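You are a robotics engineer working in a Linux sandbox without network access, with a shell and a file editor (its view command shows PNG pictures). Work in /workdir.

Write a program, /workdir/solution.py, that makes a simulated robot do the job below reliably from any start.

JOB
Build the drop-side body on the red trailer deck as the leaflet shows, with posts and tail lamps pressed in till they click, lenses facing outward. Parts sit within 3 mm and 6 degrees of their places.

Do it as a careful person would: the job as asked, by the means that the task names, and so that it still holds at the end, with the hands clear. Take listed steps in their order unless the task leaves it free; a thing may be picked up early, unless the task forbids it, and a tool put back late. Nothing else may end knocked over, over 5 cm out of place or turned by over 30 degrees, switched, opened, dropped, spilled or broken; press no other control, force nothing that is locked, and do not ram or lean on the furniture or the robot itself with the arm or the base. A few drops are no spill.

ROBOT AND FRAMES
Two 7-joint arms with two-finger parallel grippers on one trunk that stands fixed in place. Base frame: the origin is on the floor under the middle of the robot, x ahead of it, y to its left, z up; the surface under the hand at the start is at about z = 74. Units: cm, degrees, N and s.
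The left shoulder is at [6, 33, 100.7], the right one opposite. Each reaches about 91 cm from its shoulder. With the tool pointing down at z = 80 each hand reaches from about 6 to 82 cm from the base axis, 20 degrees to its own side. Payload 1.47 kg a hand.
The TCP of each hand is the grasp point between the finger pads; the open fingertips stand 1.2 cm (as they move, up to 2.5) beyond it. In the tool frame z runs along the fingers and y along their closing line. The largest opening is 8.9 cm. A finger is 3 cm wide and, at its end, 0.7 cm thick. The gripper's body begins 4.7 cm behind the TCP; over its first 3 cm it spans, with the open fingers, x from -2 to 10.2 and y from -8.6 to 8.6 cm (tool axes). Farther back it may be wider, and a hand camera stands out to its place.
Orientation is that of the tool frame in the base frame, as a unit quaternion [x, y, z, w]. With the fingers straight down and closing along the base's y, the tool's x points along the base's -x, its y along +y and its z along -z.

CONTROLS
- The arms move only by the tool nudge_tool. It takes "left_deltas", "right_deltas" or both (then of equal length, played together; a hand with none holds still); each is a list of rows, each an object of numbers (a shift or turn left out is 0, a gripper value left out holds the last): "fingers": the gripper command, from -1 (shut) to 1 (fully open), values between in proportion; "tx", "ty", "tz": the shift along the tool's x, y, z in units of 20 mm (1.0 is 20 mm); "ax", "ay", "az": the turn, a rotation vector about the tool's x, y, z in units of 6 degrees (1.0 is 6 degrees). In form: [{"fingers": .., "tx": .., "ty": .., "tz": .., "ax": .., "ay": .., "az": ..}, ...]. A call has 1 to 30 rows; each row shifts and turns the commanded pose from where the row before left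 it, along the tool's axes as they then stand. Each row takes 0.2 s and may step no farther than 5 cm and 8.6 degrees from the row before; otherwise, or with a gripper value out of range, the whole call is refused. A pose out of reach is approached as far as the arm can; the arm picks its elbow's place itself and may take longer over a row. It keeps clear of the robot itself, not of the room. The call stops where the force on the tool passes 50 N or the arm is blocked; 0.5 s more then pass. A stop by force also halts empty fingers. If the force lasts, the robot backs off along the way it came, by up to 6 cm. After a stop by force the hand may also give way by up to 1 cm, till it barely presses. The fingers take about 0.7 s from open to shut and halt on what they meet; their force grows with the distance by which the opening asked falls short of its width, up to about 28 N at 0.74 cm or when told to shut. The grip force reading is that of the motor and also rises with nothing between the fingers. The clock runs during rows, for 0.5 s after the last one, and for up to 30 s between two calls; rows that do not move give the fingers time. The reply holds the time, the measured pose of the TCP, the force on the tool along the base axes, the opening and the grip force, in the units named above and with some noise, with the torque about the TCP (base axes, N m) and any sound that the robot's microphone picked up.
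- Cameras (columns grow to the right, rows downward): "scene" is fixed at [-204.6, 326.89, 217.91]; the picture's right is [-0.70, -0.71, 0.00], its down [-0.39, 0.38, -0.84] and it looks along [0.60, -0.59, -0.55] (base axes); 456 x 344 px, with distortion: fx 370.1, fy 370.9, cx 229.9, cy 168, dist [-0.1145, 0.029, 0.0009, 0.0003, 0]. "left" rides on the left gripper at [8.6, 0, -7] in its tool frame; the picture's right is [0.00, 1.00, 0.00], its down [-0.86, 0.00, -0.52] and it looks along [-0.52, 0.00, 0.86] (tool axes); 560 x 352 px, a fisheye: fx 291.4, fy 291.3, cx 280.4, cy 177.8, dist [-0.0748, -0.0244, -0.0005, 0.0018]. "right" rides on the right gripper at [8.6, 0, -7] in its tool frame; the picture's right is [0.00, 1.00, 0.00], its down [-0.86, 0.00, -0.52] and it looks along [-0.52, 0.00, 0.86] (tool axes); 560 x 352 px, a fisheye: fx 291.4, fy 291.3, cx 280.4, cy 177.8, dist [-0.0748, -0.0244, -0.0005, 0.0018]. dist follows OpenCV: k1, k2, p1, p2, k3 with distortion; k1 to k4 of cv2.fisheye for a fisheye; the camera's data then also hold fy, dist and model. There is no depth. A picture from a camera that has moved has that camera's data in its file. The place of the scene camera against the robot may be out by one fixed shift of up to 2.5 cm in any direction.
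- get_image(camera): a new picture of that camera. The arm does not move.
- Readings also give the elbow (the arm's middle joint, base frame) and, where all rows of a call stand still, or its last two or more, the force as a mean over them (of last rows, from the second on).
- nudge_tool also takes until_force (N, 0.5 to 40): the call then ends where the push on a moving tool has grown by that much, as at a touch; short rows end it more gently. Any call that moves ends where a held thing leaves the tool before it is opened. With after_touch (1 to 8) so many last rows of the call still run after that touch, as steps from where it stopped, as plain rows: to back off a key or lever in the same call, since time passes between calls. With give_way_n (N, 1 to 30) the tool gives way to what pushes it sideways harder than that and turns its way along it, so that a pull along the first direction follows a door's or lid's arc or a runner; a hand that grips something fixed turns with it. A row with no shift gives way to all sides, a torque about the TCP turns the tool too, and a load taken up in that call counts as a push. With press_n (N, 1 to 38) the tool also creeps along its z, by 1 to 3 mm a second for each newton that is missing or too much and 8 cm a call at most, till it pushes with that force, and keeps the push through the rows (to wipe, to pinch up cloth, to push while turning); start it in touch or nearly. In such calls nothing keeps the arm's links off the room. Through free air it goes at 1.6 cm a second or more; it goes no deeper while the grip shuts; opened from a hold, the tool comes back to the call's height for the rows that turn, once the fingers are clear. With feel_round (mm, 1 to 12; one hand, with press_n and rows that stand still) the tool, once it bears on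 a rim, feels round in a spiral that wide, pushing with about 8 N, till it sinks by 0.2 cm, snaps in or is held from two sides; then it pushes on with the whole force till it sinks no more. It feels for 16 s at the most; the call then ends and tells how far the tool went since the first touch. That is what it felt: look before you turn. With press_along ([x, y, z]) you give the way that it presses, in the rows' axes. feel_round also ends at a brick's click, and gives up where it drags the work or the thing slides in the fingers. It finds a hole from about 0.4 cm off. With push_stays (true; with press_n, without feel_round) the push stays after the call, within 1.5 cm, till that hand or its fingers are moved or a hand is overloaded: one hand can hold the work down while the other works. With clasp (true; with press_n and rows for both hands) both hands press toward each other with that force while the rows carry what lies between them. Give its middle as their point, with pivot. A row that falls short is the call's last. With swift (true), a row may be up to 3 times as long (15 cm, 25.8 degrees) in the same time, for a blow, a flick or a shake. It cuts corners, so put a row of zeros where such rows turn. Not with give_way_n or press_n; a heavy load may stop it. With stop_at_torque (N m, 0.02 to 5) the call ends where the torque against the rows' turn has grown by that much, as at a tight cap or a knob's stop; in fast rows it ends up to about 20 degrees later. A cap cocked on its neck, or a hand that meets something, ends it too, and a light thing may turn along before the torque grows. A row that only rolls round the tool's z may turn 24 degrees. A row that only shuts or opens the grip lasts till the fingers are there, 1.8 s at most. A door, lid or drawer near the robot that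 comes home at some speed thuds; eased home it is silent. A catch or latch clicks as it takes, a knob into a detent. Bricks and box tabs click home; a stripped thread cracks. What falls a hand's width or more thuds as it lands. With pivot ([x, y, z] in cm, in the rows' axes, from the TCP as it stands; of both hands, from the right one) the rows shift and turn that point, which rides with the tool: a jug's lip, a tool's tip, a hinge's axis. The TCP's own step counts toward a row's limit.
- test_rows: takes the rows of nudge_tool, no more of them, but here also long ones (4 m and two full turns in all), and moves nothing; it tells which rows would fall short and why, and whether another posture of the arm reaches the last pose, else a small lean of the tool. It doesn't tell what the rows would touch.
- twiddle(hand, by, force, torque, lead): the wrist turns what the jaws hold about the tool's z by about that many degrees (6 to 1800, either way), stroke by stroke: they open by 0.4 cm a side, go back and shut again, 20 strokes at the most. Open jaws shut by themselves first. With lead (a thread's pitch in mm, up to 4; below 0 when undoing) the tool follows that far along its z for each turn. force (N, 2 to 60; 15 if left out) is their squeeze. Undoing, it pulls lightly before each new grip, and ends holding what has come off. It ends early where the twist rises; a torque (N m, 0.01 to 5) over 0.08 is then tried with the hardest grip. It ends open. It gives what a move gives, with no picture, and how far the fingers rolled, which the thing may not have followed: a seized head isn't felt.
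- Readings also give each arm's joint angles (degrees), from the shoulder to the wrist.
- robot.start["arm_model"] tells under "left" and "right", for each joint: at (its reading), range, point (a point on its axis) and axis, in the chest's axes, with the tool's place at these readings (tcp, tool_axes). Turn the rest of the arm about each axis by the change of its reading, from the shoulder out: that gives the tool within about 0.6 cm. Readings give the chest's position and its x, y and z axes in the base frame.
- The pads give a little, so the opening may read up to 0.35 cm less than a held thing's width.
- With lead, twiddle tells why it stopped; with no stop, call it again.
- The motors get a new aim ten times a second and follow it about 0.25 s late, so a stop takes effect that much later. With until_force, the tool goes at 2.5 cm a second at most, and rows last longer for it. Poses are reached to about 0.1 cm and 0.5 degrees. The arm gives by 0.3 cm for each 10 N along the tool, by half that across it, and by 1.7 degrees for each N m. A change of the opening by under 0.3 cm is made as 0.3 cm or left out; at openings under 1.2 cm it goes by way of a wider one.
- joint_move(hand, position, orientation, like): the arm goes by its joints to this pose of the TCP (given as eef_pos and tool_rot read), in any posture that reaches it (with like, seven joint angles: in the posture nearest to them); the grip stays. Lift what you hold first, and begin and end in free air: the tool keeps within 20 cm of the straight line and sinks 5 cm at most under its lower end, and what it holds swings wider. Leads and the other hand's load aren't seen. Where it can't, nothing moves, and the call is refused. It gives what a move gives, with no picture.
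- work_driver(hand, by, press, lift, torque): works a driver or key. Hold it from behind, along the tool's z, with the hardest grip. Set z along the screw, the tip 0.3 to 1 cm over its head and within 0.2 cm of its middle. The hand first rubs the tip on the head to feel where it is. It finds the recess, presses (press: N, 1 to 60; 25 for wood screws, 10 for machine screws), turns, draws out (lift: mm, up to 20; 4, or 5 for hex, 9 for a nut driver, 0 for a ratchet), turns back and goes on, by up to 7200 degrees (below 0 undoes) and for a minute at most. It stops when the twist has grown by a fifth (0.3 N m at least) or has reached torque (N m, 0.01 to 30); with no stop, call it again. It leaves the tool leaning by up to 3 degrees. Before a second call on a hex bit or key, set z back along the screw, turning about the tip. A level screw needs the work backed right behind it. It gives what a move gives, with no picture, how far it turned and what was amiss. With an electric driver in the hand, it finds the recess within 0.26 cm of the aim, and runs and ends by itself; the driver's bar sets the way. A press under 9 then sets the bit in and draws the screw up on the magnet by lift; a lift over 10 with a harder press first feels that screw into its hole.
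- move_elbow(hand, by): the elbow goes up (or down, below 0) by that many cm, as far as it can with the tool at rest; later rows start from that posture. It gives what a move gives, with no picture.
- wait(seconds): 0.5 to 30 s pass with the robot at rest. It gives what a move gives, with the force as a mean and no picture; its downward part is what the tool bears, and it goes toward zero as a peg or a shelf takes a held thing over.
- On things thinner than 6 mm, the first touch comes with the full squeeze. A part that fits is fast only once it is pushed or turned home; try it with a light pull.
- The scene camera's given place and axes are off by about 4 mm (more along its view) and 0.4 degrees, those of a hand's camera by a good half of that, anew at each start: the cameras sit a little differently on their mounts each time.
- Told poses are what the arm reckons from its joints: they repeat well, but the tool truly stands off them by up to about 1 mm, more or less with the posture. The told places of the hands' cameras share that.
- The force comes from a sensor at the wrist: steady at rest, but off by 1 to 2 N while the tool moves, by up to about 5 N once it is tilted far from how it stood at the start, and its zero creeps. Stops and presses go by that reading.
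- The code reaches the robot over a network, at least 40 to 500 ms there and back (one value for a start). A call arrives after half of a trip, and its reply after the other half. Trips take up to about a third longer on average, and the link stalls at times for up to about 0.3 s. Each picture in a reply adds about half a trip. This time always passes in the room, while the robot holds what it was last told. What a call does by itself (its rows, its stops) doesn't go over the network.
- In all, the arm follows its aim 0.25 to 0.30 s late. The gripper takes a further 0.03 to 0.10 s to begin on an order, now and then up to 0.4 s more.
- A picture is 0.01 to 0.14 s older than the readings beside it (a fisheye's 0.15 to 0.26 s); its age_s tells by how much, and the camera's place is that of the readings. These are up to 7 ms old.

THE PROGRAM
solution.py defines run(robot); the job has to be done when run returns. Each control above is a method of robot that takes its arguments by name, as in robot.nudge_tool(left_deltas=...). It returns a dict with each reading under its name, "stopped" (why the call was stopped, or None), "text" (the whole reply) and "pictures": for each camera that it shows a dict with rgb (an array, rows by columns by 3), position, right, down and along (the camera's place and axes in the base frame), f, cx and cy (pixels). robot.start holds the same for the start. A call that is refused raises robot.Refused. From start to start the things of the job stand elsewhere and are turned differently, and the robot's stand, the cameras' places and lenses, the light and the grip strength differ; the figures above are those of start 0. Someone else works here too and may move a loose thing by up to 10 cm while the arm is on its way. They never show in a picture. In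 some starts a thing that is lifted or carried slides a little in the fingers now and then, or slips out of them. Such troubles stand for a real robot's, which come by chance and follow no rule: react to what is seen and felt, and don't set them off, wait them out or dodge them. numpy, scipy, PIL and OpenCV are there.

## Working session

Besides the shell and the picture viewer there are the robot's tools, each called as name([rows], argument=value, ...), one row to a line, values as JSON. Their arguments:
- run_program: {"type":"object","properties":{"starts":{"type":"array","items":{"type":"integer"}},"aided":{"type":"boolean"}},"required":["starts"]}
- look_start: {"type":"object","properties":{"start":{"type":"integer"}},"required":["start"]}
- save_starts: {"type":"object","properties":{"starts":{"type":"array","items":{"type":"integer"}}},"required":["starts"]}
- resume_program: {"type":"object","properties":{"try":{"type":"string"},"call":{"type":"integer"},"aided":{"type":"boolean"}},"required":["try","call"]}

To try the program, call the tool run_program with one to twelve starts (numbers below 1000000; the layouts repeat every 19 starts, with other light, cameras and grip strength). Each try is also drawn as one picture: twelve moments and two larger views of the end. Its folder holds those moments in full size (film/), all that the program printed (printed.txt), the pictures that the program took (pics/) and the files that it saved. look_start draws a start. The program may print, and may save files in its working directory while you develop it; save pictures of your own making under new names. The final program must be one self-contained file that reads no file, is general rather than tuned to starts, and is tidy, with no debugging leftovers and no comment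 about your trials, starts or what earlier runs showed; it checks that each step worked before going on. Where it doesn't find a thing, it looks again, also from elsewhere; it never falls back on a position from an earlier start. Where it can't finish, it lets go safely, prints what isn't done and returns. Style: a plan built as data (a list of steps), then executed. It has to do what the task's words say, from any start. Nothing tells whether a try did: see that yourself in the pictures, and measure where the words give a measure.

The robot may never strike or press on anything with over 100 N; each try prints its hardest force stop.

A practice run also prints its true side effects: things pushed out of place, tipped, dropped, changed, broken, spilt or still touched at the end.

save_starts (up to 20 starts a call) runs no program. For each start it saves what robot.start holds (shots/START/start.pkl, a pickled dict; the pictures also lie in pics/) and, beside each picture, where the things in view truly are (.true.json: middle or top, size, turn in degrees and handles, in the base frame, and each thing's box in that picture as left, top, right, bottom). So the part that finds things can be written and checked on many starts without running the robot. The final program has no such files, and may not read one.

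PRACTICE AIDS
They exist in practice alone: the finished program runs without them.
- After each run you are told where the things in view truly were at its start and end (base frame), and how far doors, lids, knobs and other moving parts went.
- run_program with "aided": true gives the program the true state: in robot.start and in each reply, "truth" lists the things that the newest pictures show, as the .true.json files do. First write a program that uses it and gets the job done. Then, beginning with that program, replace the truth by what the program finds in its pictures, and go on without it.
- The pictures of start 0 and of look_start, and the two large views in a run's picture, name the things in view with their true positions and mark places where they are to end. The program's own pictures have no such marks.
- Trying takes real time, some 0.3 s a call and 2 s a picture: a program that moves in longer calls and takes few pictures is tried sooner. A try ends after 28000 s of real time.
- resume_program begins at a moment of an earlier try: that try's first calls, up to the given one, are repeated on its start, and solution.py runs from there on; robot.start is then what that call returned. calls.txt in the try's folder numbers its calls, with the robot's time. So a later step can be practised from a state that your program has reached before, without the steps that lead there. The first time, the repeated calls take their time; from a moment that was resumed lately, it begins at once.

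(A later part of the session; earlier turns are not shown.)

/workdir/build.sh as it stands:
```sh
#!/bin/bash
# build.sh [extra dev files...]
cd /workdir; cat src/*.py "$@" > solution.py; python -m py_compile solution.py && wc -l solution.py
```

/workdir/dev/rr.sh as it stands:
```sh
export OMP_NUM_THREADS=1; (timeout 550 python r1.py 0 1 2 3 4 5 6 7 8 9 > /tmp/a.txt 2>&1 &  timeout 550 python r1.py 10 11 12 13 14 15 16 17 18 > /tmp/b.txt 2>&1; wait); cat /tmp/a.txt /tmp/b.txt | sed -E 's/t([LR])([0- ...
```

resume_program(try="020_start1", call=84, aided=true)

```text
start 1: the program ran to its end; ended at 351 s after 73 calls; force stops 0; side effects: none; picture: runs/021_start1/film.png
truly, at the start (base frame, cm): trailer deck middle [59.1, -11.0, 76.3], turned -90.0 degrees; side panel middle [61.2, 22.8, 77.1], turned -90.0 degrees; side panel middle [64.5, 22.8, 77.1], turned -90.0 degrees; side panel middle [67.8, 22.8, 77.1], turned -90.0 degrees; side panel middle [71.1, 22.8, 77.1], turned -90.0 degrees; striped tailgate middle [74.4, 22.8, 77.1], turned -90.0 degrees; headboard middle [77.7, 22.8, 78.2], turned -90.0 degrees; roof bow middle [45.7, -48.7, 79.0], turned -83.0 degrees; roof bow middle [49.7, -48.2, 79.0], turned -83.0 degrees; roof bow middle [53.7, -47.8, 79.0], turned -83.0 degrees; ridge pole middle [76.1, -16.1, 77.4], turned -99.0 degrees; model toolbox middle [34.5, 5.1, 75.5], turned 94.0 degrees; model fire extinguisher middle [74.3, 6.8, 76.1], turned 143.0 degrees; body post middle [68.8, -43.4, 78.5], turned -106.0 degrees; body post middle [73.4, -44.7, 78.5], turned -106.0 degrees; body post middle [67.5, -48.0, 78.5], turned -106.0 degrees
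truly, at the end (base frame, cm): trailer deck middle [59.1, -11.0, 76.3], turned -90.0 degrees; side panel middle [61.2, 22.8, 77.1], turned -90.0 degrees; side panel middle [64.5, 22.8, 77.1], turned -90.0 degrees; side panel middle [67.8, 22.8, 77.1], turned -90.0 degrees; side panel middle [71.1, 22.8, 77.1], turned -90.0 degrees; striped tailgate middle [74.4, 22.8, 77.1], turned -90.0 degrees; headboard middle [77.7, 22.8, 78.2], turned -90.0 degrees; roof bow middle [45.7, -48.7, 79.0], turned -83.0 degrees; roof bow middle [49.7, -48.2, 79.0], turned -83.0 degrees; roof bow middle [53.7, -47.8, 79.0], turned -83.0 degrees; ridge pole middle [76.1, -16.1, 77.4], turned -99.0 degrees; model toolbox middle [34.5, 5.1, 75.5], turned 94.0 degrees; model fire extinguisher middle [74.3, 6.8, 76.1], turned 143.0 degrees; body post middle [68.8, -43.4, 78.5], turned -106.0 degrees; body post middle [73.4, -44.7, 78.5], turned -106.0 degrees; body post middle [67.5, -48.0, 78.5], turned -106.0 degrees
Trying again: the tail lamp had to be pulled into the open
Trying again: the tail lamp had to be pulled into the open
Stopped: dev limit.
Not done: 1 x fire extinguisher.
Not done: 1 x toolbox.
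Not done: 6 x post.
Not done: 4 x side panel.
Not done: 1 x tailgate.
Not done: 1 x headboard.
Not done: 3 x roof bow.
Not done: 1 x ridge pole.
```

```bash
cd /workdir; cut -c1-170 runs/021_start1/log.txt | grep -v -E "swing|look" | head -70
```

```text
== resume at 84
SWEEP tail lamp left lean 0 at [54.84 12.58 74.70] real 182
   #86 t183 l fing0.0 [26.96 40.00 107.99] e [-0.04 0.00 -0.01] 0.2 F [ 0. -0. -0.] w0.00  
   #88 t189 l slide u7 [55.86 12.39 85.93] e [0.04 -0.03 0.03] 0.2 F [0. 0. 0.] w0.00  
   #89 t194 l slide u2.5 [57.80 12.42 77.71] e [-0.02 0.00 1.31] 0.2 F [-0.  0.  1.] w0.00 stopped in row 25 (left): UF 
   #90 t197 l slide p4 [55.09 13.11 77.70] e [0.17 -0.08 0.00] 0.4 F [ 2. -1.  4.] w0.00  
   #91 t199 l slide [52.91 13.14 87.45] e [-0.15 0.01 -0.25] 0.5 F [0. 0. 0.] w0.00  
  TROUBLE the tail lamp had to be pulled into the open
== resume at 91
  FIND AGAIN tail lamp
   #92 t200 l slide [52.88 13.18 89.53] e [-0.03 0.04 -0.08] 0.1 F [ 0.  0. -0.] w0.00  
   #94 t203 l fing8.9 [51.84 14.15 97.99] e [0.01 -0.00 -0.04] 0.2 F [ 0.  0. -0.] w8.88  
  search 0.85 0.79 0.69 [55.4 12.6 74.6]
   #101 t223 l slide u7 [57.67 11.86 87.95] e [0.04 0.01 0.01] 0.2 F [ 0.  0. -0.] w8.88  
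   #104 t227 l slide u7 [55.84 13.71 88.13] e [-0.01 -0.01 0.04] 0.1 F [-0. -0. -0.] w8.88  
  search 0.80 0.67 0.51 [55.4 12.6 74.6]
  FOUND [55.36 12.58 74.60] up [-1.00 0.00 0.00] NoneType truth None
== resume at 105
SWEEP tail lamp left lean 0 at [47.06 12.54 74.70] real 258
   #106 t240 l fing0.0 [55.86 13.70 88.15] e [0.01 -0.02 0.06] 0.1 F [-0. -0. -0.] w0.00  
   #107 t240 l slide [55.83 13.72 89.85] e [-0.02 0.00 0.01] 0.1 F [ 0.  0. -0.] w0.00  
   #109 t245 l slide u7 [53.26 12.15 85.93] e [0.03 -0.05 0.03] 0.1 F [ 0. -0.  0.] w0.00  
   #110 t250 l slide u2.5 [55.23 12.19 77.74] e [-0.00 -0.01 1.34] 0.1 F [ 0. -0.  1.] w0.00 stopped in row 25 (left): UF 
   #111 t256 l slide p4 [47.18 12.15 77.72] e [-0.05 -0.05 -0.02] 0.3 F [ 2. -0.  4.] w0.00  
   #112 t258 l slide [45.07 12.13 87.50] e [-0.08 -0.02 -0.22] 0.1 F [-0. -0. -0.] w0.00  
  TROUBLE the tail lamp had to be pulled into the open
== resume at 112
  FIND AGAIN tail lamp
   #113 t259 l slide [45.09 12.22 89.38] e [-0.06 0.07 -0.23] 0.1 F [ 0. -0. -0.] w0.00  
   #115 t262 l fing8.9 [44.16 14.30 98.02] e [0.00 -0.04 -0.01] 0.1 F [0. 0. 0.] w8.83  
  search 0.88 0.75 0.63 [47.8 12.5 74.6]
   #122 t280 l slide u7 [50.04 11.66 87.94] e [-0.01 0.02 0.01] 0.2 F [ 0. -0.  0.] w8.83  
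   #124 t281 l slide [50.05 11.67 88.50] e [0.00 0.03 0.03] 0.2 F [ 0. -0.  0.] w8.83  
   #126 t284 l slide u7 [48.40 13.63 88.09] e [0.01 0.01 -0.00] 0.2 F [ 0. -0.  0.] w8.83  
  search 0.79 0.67 0.54 [47.8 12.5 74.6]
  FOUND [47.80 12.52 74.60] up [-1.00 0.00 0.00] NoneType truth None
== resume at 127
TAKE tail lamp left lean 0 at [47.50 12.49 74.70] real 334
   #128 t294 l fing5.0 [48.41 13.62 88.13] e [0.02 0.00 0.04] 0.2 F [ 0. -0. -0.] w5.04  
   #129 t295 l slide [48.38 13.62 89.65] e [-0.01 0.00 0.07] 0.3 F [ 0.  0. -0.] w5.04  
   #131 t299 l slide u7 [44.65 12.42 84.58] e [0.01 0.01 -0.02] 0.3 F [ 0. -0. -0.] w5.04  
  fit tail lamp [0.05 -0.02 -0.00 0.00 -0.00 1.22] 0.60 40
   #133 t303 l slide u7 [46.69 12.35 76.67] e [-0.00 0.01 0.07] 0.1 F [ 0. -0. -0.] w5.04  
   #134 t305 l fing0.0 [46.68 12.36 76.67] e [-0.01 0.02 0.07] 0.1 F [ 0. -0.  0.] w3.41  
   #135 t306 l slide [46.66 12.39 79.63] e [-0.03 0.05 0.03] 0.1 F [ 0. -0. -0.] w3.41  
OFFER tail lamp left lean 43 at [42.00 0.26 84.46] real 353
   #136 t307 l slide [46.67 12.33 89.53] e [-0.02 -0.01 -0.00] 0.1 F [ 0. -0. -1.] w3.41  
   #138 t313 l slide u7 [42.05 2.22 85.30] e [0.05 0.03 0.02] 0.1 F [0. 0. 0.] w3.41  
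  fit load [-0.27 -0.00 0.22 0.00 -0.81 -0.00] 0.00 0
TAKE tail lamp right lean 47 at [42.00 0.26 84.46] real 365
  fit tail lamp [0.09 -0.01 -0.00 0.00 0.01 0.02] 0.15 55
  fit load [0.06 -0.02 -0.14 0.11 5.74 -0.07] 0.00 0
  fit tail lamp [-0.05 0.14 -0.00 -0.01 0.12 0.19] 0.72 56
   #142 t321 r slide u7 [42.27 -1.97 86.93] e [0.04 -0.02 -0.01] 0.3 F [-0. -1.  0.] w4.99  
   #143 t322 r fing0.0 [42.20 -1.94 86.92] e [-0.03 0.01 -0.02] 0.2 F [-2. -1.  1.] w3.41  
   #144 t323 l fing5.0 [41.99 2.19 85.28] e [-0.01 -0.00 0.00] 0.2 F [ 0.  0. -0.] w4.99  
   #145 t325 l slide [39.93 5.54 91.96] e [-0.07 -0.04 0.00] 0.2 F [ 0. -0.  0.] w4.99  
SEAT tail lamp right lean 0 at [64.69 -31.33 78.55] real 386
   #147 t328 r slide [42.27 -1.97 90.57] e [0.04 -0.02 -0.02] 0.3 F [-0. -1. -0.] w3.41  
   #149 t335 r slide u7 [64.68 -31.34 84.74] e [-0.01 -0.01 0.03] 0.2 F [-0. -1.  0.] w3.41  
  fit load [-0.00 -0.00 0.01 0.00 -0.47 0.00] 0.00 0
  fit deck [0.02 -0.07 0.00 0.01 0.01 0.01] 0.87 370
   #151 t337 r slide [64.69 -31.39 84.18] e [-0.02 0.01 -0.04] 0.1 F [-0. -1.  0.] w3.41  
   #152 t339 r slide u5 [64.75 -31.41 82.64] e [0.04 -0.01 1.34] 0.1 F [-0. -1.  1.] w3.41 stopped in row 8 (right): UF 
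   #153 t342 r slide p8 [64.69 -31.35 82.07] e [-0.02 0.05 -0.57] 0.3 F [-0. -1.  2.] w3.41 stopped in row 4 (right): it sank and bears again, or is held from two sides; 
  inserted True [-0.02 0.05 0.17]
   #154 t345 r slide u26 [64.71 -31.24 81.81] e [0.02 0.11 1.74] 0.0 F [-2.  0.  4.] w3.41 stopped in row 13 (right): UF snap
   #155 t346 r fing5.0 [64.69 -31.25 81.79] e [0.00 0.10 -0.02] 0.1 F [-0. -1.  1.] w4.99  
   #156 t348 r slide [62.61 -31.29 89.73] e [-0.05 0.02 -0.08] 0.2 F [-0. -1. -0.] w4.99  
END real 418 cpu 38 mem 301
```

```bash
cd /workdir; echo /workdir/runs/020_start1/s_0366.pkl > dev/resume.txt; (cd dev; nohup bash rr.sh > /tmp/rr.txt 2>&1 &) ; sleep 1
```

```text
(no output)
```

resume_program(try="020_start1", call=366, aided=true)

```text
start 1: the program ran to its end; ended at 925 s after 64 calls; force stops 0; side effects: none; picture: runs/022_start1/film.png
truly, at the start (base frame, cm): trailer deck middle [59.1, -11.0, 76.3], turned -90.0 degrees; side panel middle [61.2, 22.8, 77.1], turned -90.0 degrees; side panel middle [64.5, 22.8, 77.1], turned -90.0 degrees; side panel middle [67.8, 22.8, 77.1], turned -90.0 degrees; side panel middle [71.1, 22.8, 77.1], turned -90.0 degrees; striped tailgate middle [74.4, 22.8, 77.1], turned -90.0 degrees; headboard middle [77.7, 22.8, 78.2], turned -90.0 degrees; roof bow middle [45.7, -48.7, 79.0], turned -83.0 degrees; roof bow middle [49.7, -48.2, 79.0], turned -83.0 degrees; roof bow middle [53.7, -47.8, 79.0], turned -83.0 degrees; ridge pole middle [76.1, -16.1, 77.4], turned -99.0 degrees; model toolbox middle [34.5, 5.1, 75.5], turned 94.0 degrees; model fire extinguisher middle [74.3, 6.8, 76.1], turned 143.0 degrees; body post middle [68.8, -43.4, 78.5], turned -106.0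 degrees; body post middle [73.4, -44.7, 78.5], turned -106.0 degrees; body post middle [67.5, -48.0, 78.5], turned -106.0 degrees
truly, at the end (base frame, cm): trailer deck middle [59.1, -11.0, 76.3], turned -90.0 degrees; side panel middle [61.2, 22.8, 77.1], turned -90.0 degrees; side panel middle [64.5, 22.8, 77.1], turned -90.0 degrees; side panel middle [67.8, 22.8, 77.1], turned -90.0 degrees; side panel middle [71.1, 22.8, 77.1], turned -90.0 degrees; striped tailgate middle [74.4, 22.8, 77.1], turned -90.0 degrees; headboard middle [77.7, 22.8, 78.2], turned -90.0 degrees; roof bow middle [45.7, -48.7, 79.0], turned -83.0 degrees; roof bow middle [49.7, -48.2, 79.0], turned -83.0 degrees; roof bow middle [53.7, -47.8, 79.0], turned -83.0 degrees; ridge pole middle [76.3, -16.2, 77.4], turned -97.0 degrees; model toolbox middle [56.6, 8.5, 79.3], turned 90.0 degrees; model fire extinguisher middle [65.4, 5.1, 74.6], turned -134.0 degrees; body post middle [73.8, -28.1, 74.8], turned 24.0 degrees; body post middle [67.1, 4.5, 81.1], turned -90.0 degrees; body post middle [51.1, -11.6, 81.1], turned 90.0 degrees
Trying again: the post had to be pulled into the open
Stopped: dev limit.
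Not done: 4 x side panel.
Not done: 1 x tailgate.
Not done: 1 x headboard.
Not done: 3 x roof bow.
Not done: 1 x ridge pole.
```

```bash
cd /workdir; cut -c1-170 runs/022_start1/log.txt | grep -v -E "swing|look|slide u7|fing" | head -70; cat /tmp/rr.txt; echo /workdir/runs/020_start2/s_0497.pkl > dev/resume.txt
```

```text
== resume at 366
SWEEP post right lean 25 at [70.01 -28.09 74.80] real 415
   #370 t795 r slide u2.5 [69.91 -24.92 77.20] e [0.10 -0.05 0.57] 0.2 F [ 2. -0.  1.] w0.00 stopped in row 26 (right): UF 
   #371 t798 r slide p4 [71.29 -22.30 76.84] e [-0.02 -0.03 -0.35] 0.1 F [-2. -3.  5.] w0.00  
   #372 t800 r slide [69.28 -20.07 86.14] e [-0.00 0.11 -0.23] 0.2 F [-0. -1.  0.] w0.00  
  TROUBLE the post had to be pulled into the open
== resume at 372
  FIND AGAIN post
   #373 t801 r slide [69.25 -20.11 90.86] e [-0.03 -0.04 0.05] 0.0 F [ 0. -1.  1.] w0.00  
  search 0.74 0.72 0.64 [ 72.4 -37.9  74.8]
   #384 t823 r slide [74.44 -38.13 89.12] e [-0.03 -0.04 -0.09] 0.1 F [ 0. -1.  0.] w8.83  
  search 0.79 0.69 0.69 [ 72.4 -37.9  74.8]
  FOUND [72.35 -37.94 74.80] up [-1.00 0.00 0.00] NoneType truth ('[0.15 0.04 0.00]', 90)
== resume at 387
TAKE post right lean 15 at [71.30 -35.73 74.80] real 463
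   #389 t839 r slide [72.60 -36.99 90.43] e [-0.02 -0.00 -0.14] 0.3 F [-0. -1.  0.] w3.24  
  fit post [0.08 0.01 -0.00 0.00 -0.00 -0.00] 0.83 61
   #395 t853 r slide [72.47 -38.11 80.10] e [-0.06 0.02 0.05] 0.1 F [ 0. -1.  0.] w1.61  
REST post right lean 15 at [43.12 -1.22 74.84] real 482
   #396 t855 r slide [72.47 -38.12 90.88] e [-0.06 0.01 0.03] 0.2 F [ 0. -1.  0.] w1.61  
  fit load [-0.01 -0.00 0.05 0.01 0.14 -0.01] 0.00 0
   #400 t868 r slide u2.5 [40.87 0.12 77.07] e [0.02 0.03 0.41] 0.4 F [-0. -1.  1.] w1.61 stopped in row 12 (right): UF 
   #402 t871 r slide [39.90 -0.57 84.83] e [-0.07 -0.01 -0.07] 0.4 F [-1. -1. -0.] w3.24  
TAKE post right lean 0 at [43.12 -1.22 74.84] real 505
  fit post [-0.08 0.03 -0.00 0.00 -0.00 -0.38] 0.91 107
   #407 t878 r slide [42.20 -0.75 79.79] e [-0.06 0.00 0.04] 0.3 F [ 0. -0.  0.] w1.61  
OFFER post right lean 43 at [42.00 -1.61 83.20] real 513
   #408 t880 r slide [42.20 -0.74 90.52] e [-0.06 0.01 0.02] 0.3 F [-0. -1.  0.] w1.61  
  fit load [-0.00 -0.00 0.01 0.01 -0.22 -0.03] 0.00 0
TAKE post left lean 47 at [42.00 -1.61 83.20] real 524
  fit post [-0.03 0.12 0.01 -0.04 0.05 0.08] 0.66 41
  fit post [-0.03 0.12 0.01 -0.04 0.05 0.08] 0.66 41
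   #418 t897 r slide [40.00 -5.68 91.91] e [0.00 -0.04 -0.02] 0.2 F [-0. -0.  0.] w3.24  
SEAT post left lean 0 at [67.01 4.29 78.59] real 541
   #420 t901 l slide [41.91 2.22 92.41] e [0.03 0.03 0.02] 0.2 F [ 1. -0. -0.] w1.61  
  fit load [-0.01 -0.00 -0.01 -0.01 -0.09 0.00] 0.00 0
  fit deck [0.08 0.19 0.00 -0.02 0.00 0.01] 0.79 571
   #424 t909 l slide [67.06 4.51 86.51] e [-0.02 -0.02 0.02] 0.3 F [ 0.  0. -0.] w1.61  
   #425 t912 l slide u5 [67.07 4.55 84.91] e [-0.01 0.02 1.62] 0.3 F [ 0. -1. -0.] w1.61 stopped in row 8 (left): UF 
   #426 t914 l slide p8 [67.07 4.51 84.01] e [-0.01 -0.02 -0.89] 0.3 F [ 0. -0.  0.] w1.61 stopped in row 4 (left): it sank and bears again, or is held from two sides; cp
  inserted True [-0.01 -0.02 0.12]
   #427 t918 l slide u26 [67.07 4.57 83.87] e [0.00 0.06 1.86] 0.1 F [-0. -0.  1.] w1.61 stopped in row 14 (left): UF snap
   #429 t921 l slide [65.01 4.52 91.76] e [-0.04 0.02 -0.11] 0.1 F [ 0. -0. -1.] w3.24  
END real 570 cpu 21 mem 295
 0 | tail tL~sR D0,2 tL15(13)-rL15-tL~sR | tail L30 | head tL15(11)-sL15 | ridg tR40(10)-sR40 12s
 1 | tail tL~sR tL~sR | tail L45 | head D-2,0 L15 | ridg R20 8s
 2 | tail tL~sR tL~sR | tail tL15(10)-sL15 | head D-4,0 L15 | ridg tL20-sL 16s
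 3 | tail tL15-rL15-tL~sR tL~sR | tail L15 | head tL15(12)-sL15 | ridg tR20-sR 8s
 4 | tail tR-oR49-tL56-sL15 tL~sR | tail L30 | head D-4,0 L15 | ridg tR20-oR74-tL54-sL 20s
 5 | tail tL~sR tL15-rL15-tL~sR | side L L L15 D-2,2 L30 | tail D-4,0 L30 | head D-2,2 L | ridg tR20-sR 34s
 6 | tail tL~sR tL~sR | side L L L30 tL15-oL20-tR25-sR30 | tail D-2,0 tL15(12)-sL15 | head D-4,6 L15 | ridg tL62-oL41-tR21-sR 28s
 7 | tail tL~sR tL15-rL15-tR~sL | tail L15 | head tL(14)-sL | ridg R 8s
 8 | tail tL~sR tL45(47)-rL45-tR~sL | tail L | head tL(13)-sL | ridg R 8s
 9 | tail tL-oL49-tR56-sR15 tR~sL | post R R R15 R R15 R15(11) | tail tL15(13)-sL15 | head D-4,0 tL15(11)-sL15 | ridg R 14s
10 | tail tL~sR tL45(10)-oL55-tR50-sR30 | tail tL45-oL34-tR26-sR15 | head L15 | ridg R 27s
11 | tail tR-oR49-tL56-sL15 tL~sR | tail D-2,0 L30 | head D-6,0 L15 | ridg tL20-sL 17s
12 | tail tR~sL tL-rL-tL~sR | fire tL30(13)-sL30 | tail tL(12)-sL | head D-4,0 tL(10)-sL | ridg tR20-sR 9s
13 | tail tL~sR tL30-rL30-tL~sR | tail L15 | head D-2,0 L | ridg tL20-sL 8s
14 | tail tL-rL-tL~sR tL15-rL15-tL~sR | post R R R R R15 tR45(9)-sR45 | tail L15 | head D-4,0 L | ridg tR44-sR40 12s
15 | tail tL-oL49-tR56-sR15 tL-oL49-tR56-sR15 | tail L15 | head D-2,0 L | roof R R R15(9) | ridg tR20-sR 9s
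16 | tail tR~sL tL15-rL15-tL~sR | tail L15 | head D-2,0 L | ridg tR20-sR 8s
17 | tail tL-oL49-tR56-sR15 tL-oL65-tR69-sR15(12) | tail L15 | head tL45(14)-sL45 | ridg R 18s
18 | tail tL~sR tL30-rL30-tL-oL49-tR56-sR15 | side tL1-sL tL1-sL L15 L30 | tail D-2,0 tL30(17)-oL25-tR20-sR15 | head D-6,10 tL1-sL | ridg tR44-sR20 20s
```

View /workdir/runs/022_start1/film.png

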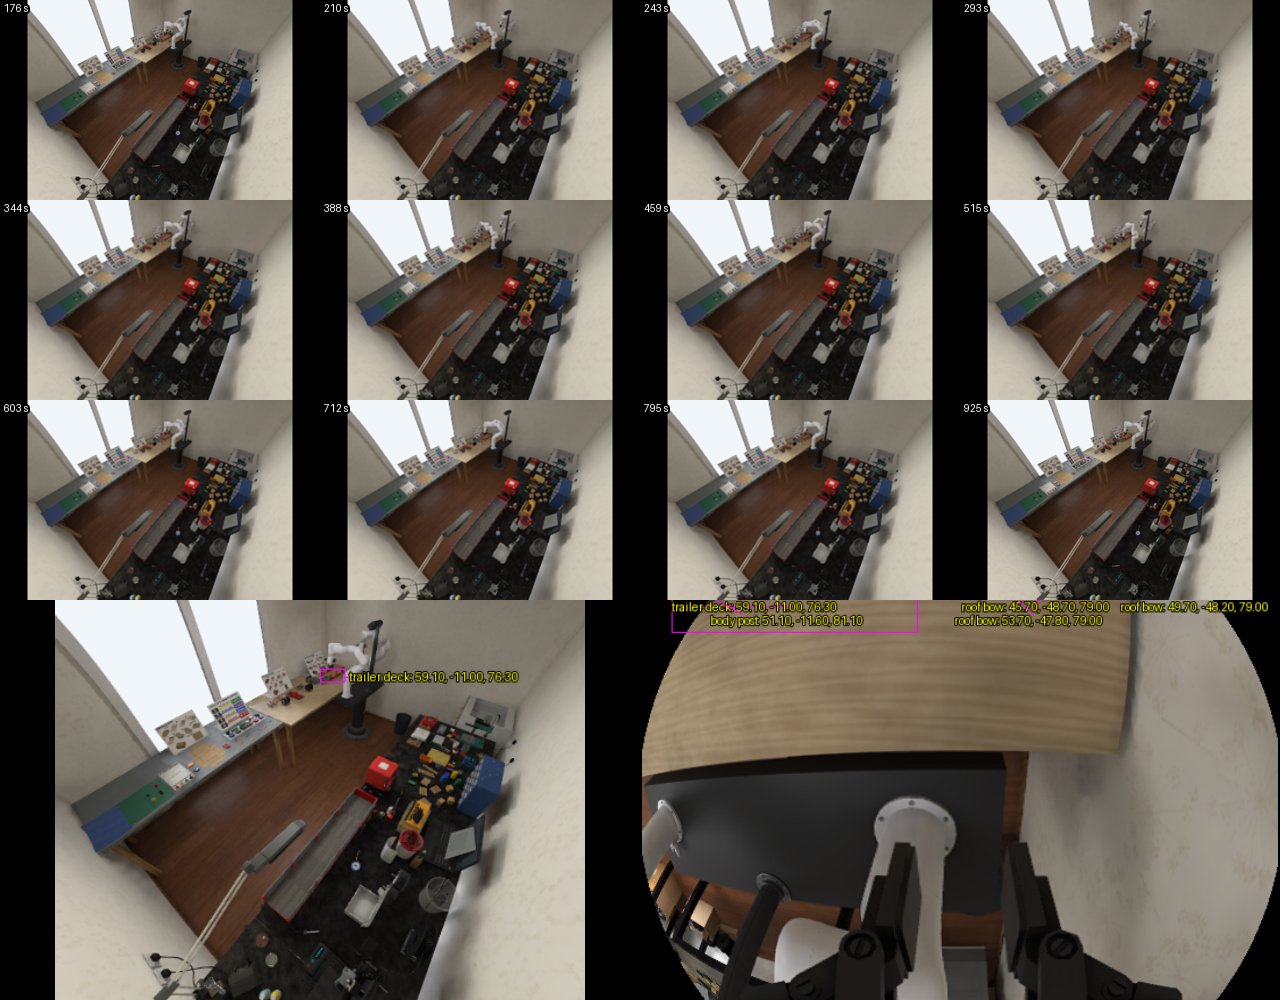

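```bash
cd /workdir; rm dev/limit.txt; ./build.sh dev/trace.py; df -h /workdir | tail -1
```

```text
2414 solution.py
/dev/vda        252G  3.7G   78G   5% /
```

run_program(starts=[24,26,28,29,30,31])

```text
start 24: the program ran to its end; ended at 1118 s after 496 calls; force stops 0; side effects: none; picture: runs/023_start24/film.png
truly, at the start (base frame, cm): trailer deck middle [44.6, -22.2, 76.3], turned -2.0 degrees; side panel middle [67.0, 20.8, 77.1], turned -107.0 degrees; side panel middle [70.2, 19.9, 77.1], turned -107.0 degrees; side panel middle [73.4, 18.9, 77.1], turned -107.0 degrees; side panel middle [76.5, 18.0, 77.1], turned -107.0 degrees; striped tailgate middle [79.7, 17.1, 77.1], turned -107.0 degrees; headboard middle [82.9, 16.1, 78.2], turned -107.0 degrees; roof bow middle [42.9, -46.9, 79.0], turned -91.0 degrees; roof bow middle [46.9, -47.0, 79.0], turned -91.0 degrees; roof bow middle [50.9, -47.1, 79.0], turned -91.0 degrees; ridge pole middle [75.4, -18.0, 77.4], turned -90.0 degrees; model toolbox middle [67.4, -6.1, 75.5], turned -162.0 degrees; model fire extinguisher middle [57.3, 23.7, 76.1], turned -2.0 degrees; body post middle [68.4, -41.1, 78.5], turned -99.0 degrees; body post middle [73.1, -41.8, 78.5], turned -99.0 degrees; body post middle [67.6, -45.8, 78.5], turned -99.0 degrees
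truly, at the end (base frame, cm): trailer deck middle [44.6, -22.2, 76.3], turned -2.0 degrees; side panel middle [37.4, -14.0, 80.9], turned 178.0 degrees; side panel middle [53.4, -14.5, 80.9], turned 178.0 degrees; side panel middle [36.9, -29.9, 80.9], turned 178.0 degrees; side panel middle [52.9, -30.5, 80.9], turned 179.0 degrees; striped tailgate middle [61.1, -22.7, 80.9], turned 88.0 degrees; headboard middle [29.1, -21.7, 82.0], turned 88.0 degrees; roof bow middle [45.1, -22.1, 87.8], turned 88.0 degrees; roof bow middle [61.1, -22.7, 87.8], turned -92.0 degrees; roof bow middle [29.2, -21.6, 87.8], turned 88.0 degrees; ridge pole middle [45.0, -22.1, 91.2], turned -2.0 degrees; model toolbox middle [25.1, -24.0, 79.3], turned -2.0 degrees; model fire extinguisher middle [25.3, -17.1, 79.9], turned 26.0 degrees; body post middle [60.9, -30.7, 81.1], turned 178.0 degrees; body post middle [28.9, -29.7, 81.1], turned 179.0 degrees; body post middle [45.4, -14.2, 81.1], turned 178.0 degrees
Trying again: the roof bow slipped out of the fingers

start 26: the program ran to its end; ended at 151 s after 60 calls; force stops 0; side effects: none; picture: runs/023_start26/film.png
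truly, at the start (base frame, cm): trailer deck middle [46.0, -5.8, 76.3], turned -176.0 degrees; side panel middle [60.6, 28.2, 77.1], turned -92.0 degrees; side panel middle [63.9, 28.1, 77.1], turned -92.0 degrees; side panel middle [67.2, 28.0, 77.1], turned -92.0 degrees; side panel middle [70.5, 27.9, 77.1], turned -92.0 degrees; striped tailgate middle [73.8, 27.8, 77.1], turned -92.0 degrees; headboard middle [77.1, 27.7, 78.2], turned -92.0 degrees; roof bow middle [42.1, -40.4, 79.0], turned -91.0 degrees; roof bow middle [46.1, -40.5, 79.0], turned -91.0 degrees; roof bow middle [50.1, -40.6, 79.0], turned -91.0 degrees; ridge pole middle [73.2, -10.2, 77.4], turned -95.0 degrees; model toolbox middle [55.2, 44.5, 75.5], turned -143.0 degrees; model fire extinguisher middle [78.6, 15.2, 76.1], turned -33.0 degrees; body post middle [68.8, -40.1, 78.5], turned -68.0 degrees; body post middle [73.3, -38.3, 78.5], turned -68.0 degrees; body post middle [70.6, -44.6, 78.5], turned -68.0 degrees
truly, at the end (base frame, cm): trailer deck middle [46.0, -5.8, 76.3], turned -176.0 degrees; side panel middle [60.6, 28.2, 77.1], turned -92.0 degrees; headboard middle [77.1, 27.7, 78.2], turned -92.0 degrees; roof bow middle [42.1, -40.4, 79.0], turned -91.0 degrees; roof bow middle [46.1, -40.5, 79.0], turned -91.0 degrees; roof bow middle [50.1, -40.6, 79.0], turned -91.0 degrees; ridge pole middle [73.2, -10.2, 77.4], turned -95.0 degrees; model toolbox middle [55.2, 44.5, 75.5], turned -143.0 degrees; body post middle [68.8, -40.1, 78.5], turned -68.0 degrees; body post middle [73.3, -38.3, 78.5], turned -68.0 degrees; body post middle [70.6, -44.6, 78.5], turned -68.0 degrees; body post middle [75.1, -42.7, 78.5], turned -68.0 degrees; body post middle [72.5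, -49.0, 78.5], turned -68.0 degrees; body post middle [76.9, -47.2, 78.5], turned -68.0 degrees; tail lamp middle [25.4, -1.6, 79.0], turned -176.0 degrees; tail lamp block middle [54.2, 23.0, 74.8], turned -90.0 degrees
Trying again: there is no clear way for the right hand
Trying again: there is no clear way for the right hand
Trying again: there is no clear way for the right hand
Trying again: there is no clear way for the right hand
Trying again: there is no clear way for the right hand
Trying again: there is no clear way for the right hand
Trying again: there is no clear way for the right hand
Trying again: there is no clear way for the right hand
Trying again: there is no clear way for the right hand
Trying again: there is no clear way for the right hand
Trying again: there is no clear way for the right hand
Trying again: there is no clear way for the right hand
Stopped: there is no clear way for the right hand.
Not done: 1 x tail lamp.
Not done: 1 x fire extinguisher.
Not done: 1 x toolbox.
Not done: 6 x post.
Not done: 4 x side panel.
Not done: 1 x tailgate.
Not done: 1 x headboard.
Not done: 3 x roof bow.
Not done: 1 x ridge pole.

start 28: the program ran to its end; ended at 934 s after 423 calls; force stops 0; side effects: none; picture: runs/023_start28/film.png
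truly, at the start (base frame, cm): trailer deck middle [42.4, -16.0, 76.3], turned -132.0 degrees; side panel middle [63.6, 19.1, 77.1], turned -92.0 degrees; side panel middle [66.9, 19.0, 77.1], turned -92.0 degrees; side panel middle [70.2, 18.9, 77.1], turned -92.0 degrees; side panel middle [73.5, 18.8, 77.1], turned -92.0 degrees; striped tailgate middle [76.8, 18.7, 77.1], turned -92.0 degrees; headboard middle [80.1, 18.6, 78.2], turned -92.0 degrees; roof bow middle [48.1, -50.0, 79.0], turned -121.0 degrees; roof bow middle [51.6, -52.1, 79.0], turned -121.0 degrees; roof bow middle [55.0, -54.2, 79.0], turned -121.0 degrees; ridge pole middle [73.8, -24.4, 77.4], turned -99.0 degrees; model toolbox middle [78.2, 0.7, 75.5], turned -59.0 degrees; model fire extinguisher middle [60.7, 32.8, 76.1], turned -48.0 degrees; body post middle [72.1, -48.8, 78.5], turned -122.0 degrees; body post middle [76.1, -51.3, 78.5], turned -122.0 degrees; body post middle [69.5, -52.9, 78.5], turned -122.0 degrees
truly, at the end (base frame, cm): trailer deck middle [42.4, -16.0, 76.3], turned -131.0 degrees; side panel middle [41.4, -5.0, 80.9], turned -132.0 degrees; side panel middle [30.8, -17.1, 80.9], turned 48.0 degrees; side panel middle [53.4, -15.7, 80.9], turned 49.0 degrees; side panel middle [42.7, -27.7, 80.9], turned -132.0 degrees; striped tailgate middle [31.4, -28.3, 80.9], turned -41.0 degrees; headboard middle [52.6, -4.3, 82.0], turned -42.0 degrees; roof bow middle [52.7, -4.4, 87.8], turned 139.0 degrees; roof bow middle [42.0, -16.4, 87.8], turned -41.0 degrees; roof bow middle [31.5, -28.3, 87.8], turned -41.0 degrees; ridge pole middle [42.1, -16.4, 91.2], turned 48.0 degrees; model toolbox middle [53.4, 0.2, 79.3], turned 48.0 degrees; model fire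 extinguisher middle [58.7, -4.4, 79.9], turned 141.0 degrees; body post middle [48.0, -21.6, 81.1], turned -41.0 degrees; body post middle [25.5, -23.0, 81.1], turned 48.0 degrees; body post middle [58.6, -9.7, 81.1], turned -41.0 degrees
Trying again: the ridge pole does not sit right

start 29: the program ran to its end; ended at 839 s after 406 calls; force stops 0; side effects: none; picture: runs/023_start29/film.png
truly, at the start (base frame, cm): trailer deck middle [59.9, -14.8, 76.3], turned -88.0 degrees; side panel middle [62.4, 18.8, 77.1], turned -65.0 degrees; side panel middle [65.4, 20.2, 77.1], turned -65.0 degrees; side panel middle [68.4, 21.6, 77.1], turned -65.0 degrees; side panel middle [71.4, 23.0, 77.1], turned -65.0 degrees; striped tailgate middle [74.4, 24.4, 77.1], turned -65.0 degrees; headboard middle [77.4, 25.8, 78.2], turned -65.0 degrees; roof bow middle [48.7, -48.7, 79.0], turned -120.0 degrees; roof bow middle [52.2, -50.8, 79.0], turned -120.0 degrees; roof bow middle [55.6, -52.8, 79.0], turned -120.0 degrees; ridge pole middle [75.8, -19.5, 77.4], turned -87.0 degrees; model toolbox middle [44.7, 12.9, 75.5], turned 58.0 degrees; model fire extinguisher middle [74.4, 2.0, 76.1], turned -42.0 degrees; body post middle [69.2, -46.6, 78.5], turned -85.0 degrees; body post middle [74.0, -46.2, 78.5], turned -85.0 degrees; body post middle [69.6, -51.4, 78.5], turned -85.0 degrees
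truly, at the end (base frame, cm): trailer deck middle [59.9, -14.8, 76.3], turned -89.0 degrees; side panel middle [51.7, -7.5, 80.9], turned 91.0 degrees; side panel middle [52.0, -23.5, 80.9], turned -89.0 degrees; side panel middle [67.7, -7.1, 80.9], turned -89.0 degrees; side panel middle [68.0, -23.1, 80.9], turned -89.0 degrees; striped tailgate middle [60.2, -31.4, 80.9], turned 1.0 degrees; headboard middle [59.5, 0.7, 82.0], turned 1.0 degrees; roof bow middle [59.5, 0.7, 87.8], turned 2.0 degrees; roof bow middle [59.9, -15.4, 87.8], turned -179.0 degrees; roof bow middle [60.2, -31.3, 87.8], turned 1.0 degrees; ridge pole middle [59.8, -15.3, 91.2], turned 91.0 degrees; model toolbox middle [56.8, 4.6, 79.3], turned 91.0 degrees; model fire extinguisher middle [63.9, 4.8, 79.9], turned 89.0 degrees; body post middle [51.5, 0.5, 81.1], turned -88.0 degrees; body post middle [52.3, -31.5, 81.1], turned -89.0 degrees; body post middle [51.9, -15.5, 81.1], turned -89.0 degrees

start 30: the program ran to its end; ended at 1233 s after 532 calls; force stops 0; side effects: none; picture: runs/023_start30/film.png
truly, at the start (base frame, cm): trailer deck middle [58.7, -1.0, 76.3], turned -80.0 degrees; side panel middle [70.1, 37.6, 77.1], turned -110.0 degrees; side panel middle [73.2, 36.4, 77.1], turned -110.0 degrees; side panel middle [76.3, 35.3, 77.1], turned -110.0 degrees; side panel middle [79.4, 34.1, 77.1], turned -110.0 degrees; striped tailgate middle [82.5, 33.0, 77.1], turned -110.0 degrees; headboard middle [85.6, 31.9, 78.2], turned -110.0 degrees; roof bow middle [45.9, -35.2, 79.0], turned -97.0 degrees; roof bow middle [49.9, -35.7, 79.0], turned -97.0 degrees; roof bow middle [53.8, -36.1, 79.0], turned -97.0 degrees; ridge pole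 middle [75.3, -4.8, 77.4], turned -88.0 degrees; model toolbox middle [55.1, 48.7, 75.5], turned 128.0 degrees; model fire extinguisher middle [33.7, 22.6, 76.1], turned -175.0 degrees; body post middle [68.3, -35.3, 78.5], turned -83.0 degrees; body post middle [73.1, -34.7, 78.5], turned -83.0 degrees; body post middle [68.9, -40.0, 78.5], turned -83.0 degrees
truly, at the end (base frame, cm): trailer deck middle [58.7, -1.0, 76.3], turned -80.0 degrees; side panel middle [49.6, 5.0, 80.9], turned 100.0 degrees; side panel middle [65.3, 7.8, 80.9], turned 100.0 degrees; side panel middle [52.3, -10.7, 80.9], turned 100.0 degrees; side panel middle [68.1, -7.9, 80.9], turned 100.0 degrees; striped tailgate middle [61.6, -17.2, 80.9], turned -170.0 degrees; headboard middle [55.7, 17.0, 81.5], turned 19.0 degrees; roof bow middle [58.8, -1.4, 87.8], turned 10.0 degrees; roof bow middle [61.6, -17.2, 87.8], turned -170.0 degrees; roof bow middle [56.0, 14.3, 87.8], turned -170.0 degrees; ridge pole middle [58.8, -1.5, 91.2], turned -80.0 degrees; body post middle [48.2, 12.9, 81.1], turned -170.0 degrees; body post middle [69.4, -15.8, 81.1], turned 100.0 degrees; body post middle [50.9, -2.8, 81.1], turned -80.0 degrees; body post middle [53.7, -18.6, 81.1], turned 100.0 degrees; body post middle [63.9, 15.7, 81.1], turned 10.0 degrees
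Trying again: the headboard slipped out of the fingers
Trying again: the ridge pole is not in its place
Trying again: the ridge pole is not in its place
Trying again: the ridge pole does not sit right

start 31: the program ran to its end; ended at 1085 s after 448 calls; force stops 0; side effects: none; picture: runs/023_start31/film.png
truly, at the start (base frame, cm): trailer deck middle [44.7, -7.3, 76.3], turned 32.0 degrees; side panel middle [63.9, 29.8, 77.1], turned -97.0 degrees; side panel middle [67.2, 29.4, 77.1], turned -97.0 degrees; side panel middle [70.4, 29.0, 77.1], turned -97.0 degrees; side panel middle [73.7, 28.6, 77.1], turned -97.0 degrees; striped tailgate middle [77.0, 28.2, 77.1], turned -97.0 degrees; headboard middle [80.3, 27.8, 78.2], turned -97.0 degrees; roof bow middle [49.8, -41.0, 79.0], turned -108.0 degrees; roof bow middle [53.6, -42.2, 79.0], turned -108.0 degrees; roof bow middle [57.4, -43.4, 79.0], turned -108.0 degrees; ridge pole middle [74.8, -6.9, 77.4], turned -97.0 degrees; model toolbox middle [54.1, 44.5, 75.5], turned -169.0 degrees; model fire extinguisher middle [88.3, 27.4, 76.1], turned -99.0 degrees; body post middle [68.6, -30.9, 78.5], turned -92.0 degrees; body post middle [73.4, -31.0, 78.5], turned -92.0 degrees; body post middle [68.5, -35.7, 78.5], turned -92.0 degrees
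truly, at the end (base frame, cm): trailer deck middle [44.7, -7.3, 76.3], turned 32.0 degrees; side panel middle [42.5, -18.1, 80.9], turned 32.0 degrees; side panel middle [34.1, -4.4, 80.9], turned 32.0 degrees; side panel middle [56.2, -9.6, 80.9], turned 32.0 degrees; side panel middle [47.8, 4.0, 80.9], turned 32.0 degrees; striped tailgate middle [58.7, 1.4, 80.9], turned 122.0 degrees; headboard middle [31.5, -15.4, 82.0], turned 121.0 degrees; roof bow middle [45.2, -7.0, 87.8], turned -58.0 degrees; roof bow middle [58.8, 1.3, 87.8], turned 122.0 degrees; roof bow middle [31.5, -15.4, 87.8], turned 122.0 degrees; ridge pole middle [45.3, -7.0, 91.2], turned 31.0 degrees; model toolbox middle [29.4, -19.6, 79.3], turned -148.0 degrees; model fire extinguisher middle [25.8, -13.7, 79.9], turned 82.0 degrees; body post middle [62.9, -5.5, 81.1], turned -59.0 degrees; body post middle [35.7, -22.3, 81.1], turned -58.0 degrees; body post middle [40.9, -0.3, 81.1], turned -59.0 degrees
Trying again: the ridge pole does not sit right
```

```bash
cd /workdir; ls runs/023_start30 | grep -v -E "^(v|s)_" ; cut -c1-170 runs/023_start26/log.txt | tail -42 | head -24
```

```text
calls.txt
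film
film.png
log.txt
pics
printed.txt
solution.py
  inserted True [0.02 -0.01 0.46]
   #58 t147 r slide u26 [25.55 -1.48 81.87] e [0.07 -0.03 1.52] 0.2 F [ 0. -0. -0.] w3.40 stopped in row 12 (right): UF snap
   #59 t149 r fing5.0 [25.46 -1.40 81.95] e [-0.02 0.05 0.08] 0.2 F [ 0. -0.  0.] w5.00  
   #60 t151 r slide [23.42 -1.44 89.94] e [-0.03 0.01 0.07] 0.2 F [0. 0. 0.] w5.00  
== resume at 60
TAKE tail lamp left lean 15 at [80.11 39.70 74.50] real 184
  TROUBLE there is no clear way for the right hand
== resume at 60
TAKE tail lamp left lean 15 at [80.11 39.70 74.50] real 187
  TROUBLE there is no clear way for the right hand
== resume at 60
TAKE tail lamp left lean 15 at [80.11 39.70 74.50] real 189
  TROUBLE there is no clear way for the right hand
== resume at 60
TAKE tail lamp left lean 30 at [80.11 39.70 74.50] real 191
  TROUBLE there is no clear way for the right hand
== resume at 60
TAKE tail lamp left lean 15 at [80.11 39.70 74.50] real 194
  TROUBLE there is no clear way for the right hand
== resume at 60
TAKE tail lamp left lean 15 at [80.11 39.70 74.50] real 196
  TROUBLE there is no clear way for the right hand
== resume at 60
TAKE tail lamp left lean 30 at [80.11 39.70 74.50] real 199
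```

```bash
cd /workdir; awk '/TAKE headboard/{p=1} p' runs/023_start30/log.txt | cut -c1-170 | head -60
```

```text
TAKE headboard left lean 15 at [77.95 31.76 74.70] real 830
   #323 t755 l fing2.1 [62.32 42.84 85.78] e [-0.06 -0.00 -0.01] 0.2 F [-0.  1.  0.] w2.08  
   #324 t757 l slide [62.39 42.86 90.37] e [0.01 0.02 0.02] 0.2 F [-1.  1.  1.] w2.08  
   #325 t762 l swing [74.01 26.39 90.71] e [0.02 -0.00 0.03] 0.1 F [-1.  1.  0.] w2.08  
   #326 t763 l slide u7 [73.97 26.34 90.24] e [-0.02 -0.05 0.01] 0.1 F [-0.  1.  0.] w2.08  
   #327 look l 058
  fit panel comb [0.12 0.06 -0.02 -0.01 -0.01 0.58] 0.67 290
  fit headboard [-0.09 0.05 -0.00 0.92 0.01 0.04] 0.93 84
   #328 t768 l slide u7 [76.56 27.76 82.30] e [-0.05 0.02 -0.08] 0.4 F [-1.  0.  0.] w2.08  
   #329 t769 l fing0.0 [76.59 27.80 82.35] e [-0.02 0.06 -0.03] 0.3 F [-1.  1.  0.] w0.36  
   #330 t770 l slide [76.62 27.72 85.32] e [0.01 -0.02 -0.06] 0.2 F [-0.  1. -0.] w0.36  
SEAT headboard left lean 15 at [56.01 14.09 78.53] real 844
   #331 t772 l slide [76.61 27.74 95.49] e [0.00 0.00 0.03] 0.1 F [-0.  0.  0.] w0.36  
  TROUBLE the headboard slipped out of the fingers
   #332 t774 l DROP [73.35 23.40 96.70] e [0.00 0.00 0.00] 0.0 F [-1.  2. -3.] w0.00 stopped (left): the held thing left the tool; cp is now the measured one thud
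== resume at 332
  FIND AGAIN headboard
   #333 t776 l swing [72.37 27.62 97.34] e [0.01 0.03 -0.01] 0.2 F [-0.  1.  0.] w0.00  
   #334 t778 l fing8.9 [72.35 27.57 97.34] e [-0.01 -0.02 -0.01] 0.2 F [-0.  1. -0.] w8.88  
   #335 look l 059
   #336 t781 l swing [72.37 26.05 97.58] e [0.04 -0.05 -0.01] 0.1 F [-0.  1.  0.] w8.88  
   #337 look l 060
   #338 t786 l swing [73.21 28.35 97.57] e [0.03 -0.03 -0.02] 0.3 F [-0.  0.  0.] w8.88  
   #339 look l 061
  search 0.81 0.74 0.52 [73.5 30.7 76. ]
   #340 t796 l swing [75.82 30.90 89.19] e [0.04 0.01 0.00] 0.2 F [-1.  1.  0.] w8.88  
   #341 t797 l slide u7 [75.77 30.90 88.58] e [-0.01 0.01 -0.02] 0.2 F [-1.  1.  0.] w8.88  
   #342 look l 062
   #343 t798 l slide [75.79 30.91 89.18] e [0.01 0.02 -0.01] 0.2 F [-1.  1.  0.] w8.88  
   #344 t801 l swing [73.47 31.89 89.32] e [0.01 0.00 0.01] 0.3 F [-0.  1.  0.] w8.88  
   #345 t802 l slide u7 [73.47 31.86 88.73] e [0.01 -0.03 -0.02] 0.3 F [-1.  0.  1.] w8.88  
   #346 look l 063
  search 0.66 0.66 0.66 [73.5 30.6 76. ]
  FOUND [73.47 30.64 75.99] up [0.14 0.99 -0.03] NoneType truth None
== resume at 346
TAKE headboard left lean 8 at [76.45 29.00 76.09] real 888
   #347 t812 l fing8.0 [73.47 31.86 88.76] e [0.01 -0.03 0.01] 0.3 F [-1.  0.  1.] w8.00  
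   #348 t813 l slide [73.46 31.88 89.60] e [-0.00 -0.01 -0.01] 0.1 F [-1.  0. -0.] w8.00  
   #349 t818 l swing [69.90 28.23 89.72] e [-0.01 -0.03 0.03] 0.3 F [-1.  1.  0.] w8.00  
   #350 t820 l slide u7 [69.90 28.21 86.13] e [-0.01 -0.05 0.00] 0.2 F [-1.  1.  0.] w8.00  
   #351 look l 064
  fit headboard [0.01 0.11 -0.01 0.00 0.00 0.07] 0.81 103
   #352 t825 l slide u7 [71.68 27.69 78.19] e [-0.04 -0.00 0.02] 0.2 F [-1.  0.  0.] w8.00  
   #353 t827 l fing0.0 [71.69 27.71 78.24] e [-0.03 0.02 0.07] 0.4 F [-1.  0.  1.] w6.80  
   #354 t828 l slide [71.72 27.70 81.23] e [-0.00 0.01 0.06] 0.3 F [-1.  0. -0.] w6.80  
OFFER headboard left lean 43 at [57.09 3.26 87.66] real 907
   #355 t831 l slide [71.67 27.72 96.32] e [-0.05 0.03 0.04] 0.3 F [-1.  1. -0.] w6.80  
   REFUSED left it found no way there; nothing moved
   #356 t831 l SWINGFAIL [71.67 27.72 96.32] e [10.85 25.20 -0.91] 128.5 F [-1.  1. -0.] w6.80  
   #357 t833 l slide [63.81 26.10 96.32] e [-0.08 0.02 0.04] 0.3 F [-1.  1.  0.] w6.80  
   #358 t836 l swing [55.57 8.57 92.28] e [-0.03 -0.00 0.05] 0.2 F [-0.  1.  0.] w6.80  
   #359 t840 l slide u7 [60.80 2.50 91.46] e [-0.02 -0.02 0.02] 0.2 F [-0.  1. -0.] w6.80  
   #360 look l 065
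  fit load [-0.02 0.00 0.03 -0.02 -0.01 0.03] 0.00 0
TAKE headboard right lean 47 at [57.09 3.26 87.66] real 921
   #361 t842 r fing2.1 [27.01 -39.99 108.05] e [0.01 0.01 0.05] 0.3 F [ 0. -1. -0.] w2.00  
   #362 t844 r swing [53.58 -6.25 98.95] e [0.04 0.02 0.05] 0.1 F [ 2. -0.  0.] w2.00  
   #363 look r 066
  fit headboard [-0.08 0.07 0.00 -0.24 0.01 0.18] 0.38 70
  fit load [-0.00 -0.00 -0.03 -0.02 0.06 -0.00] 0.00 0
```

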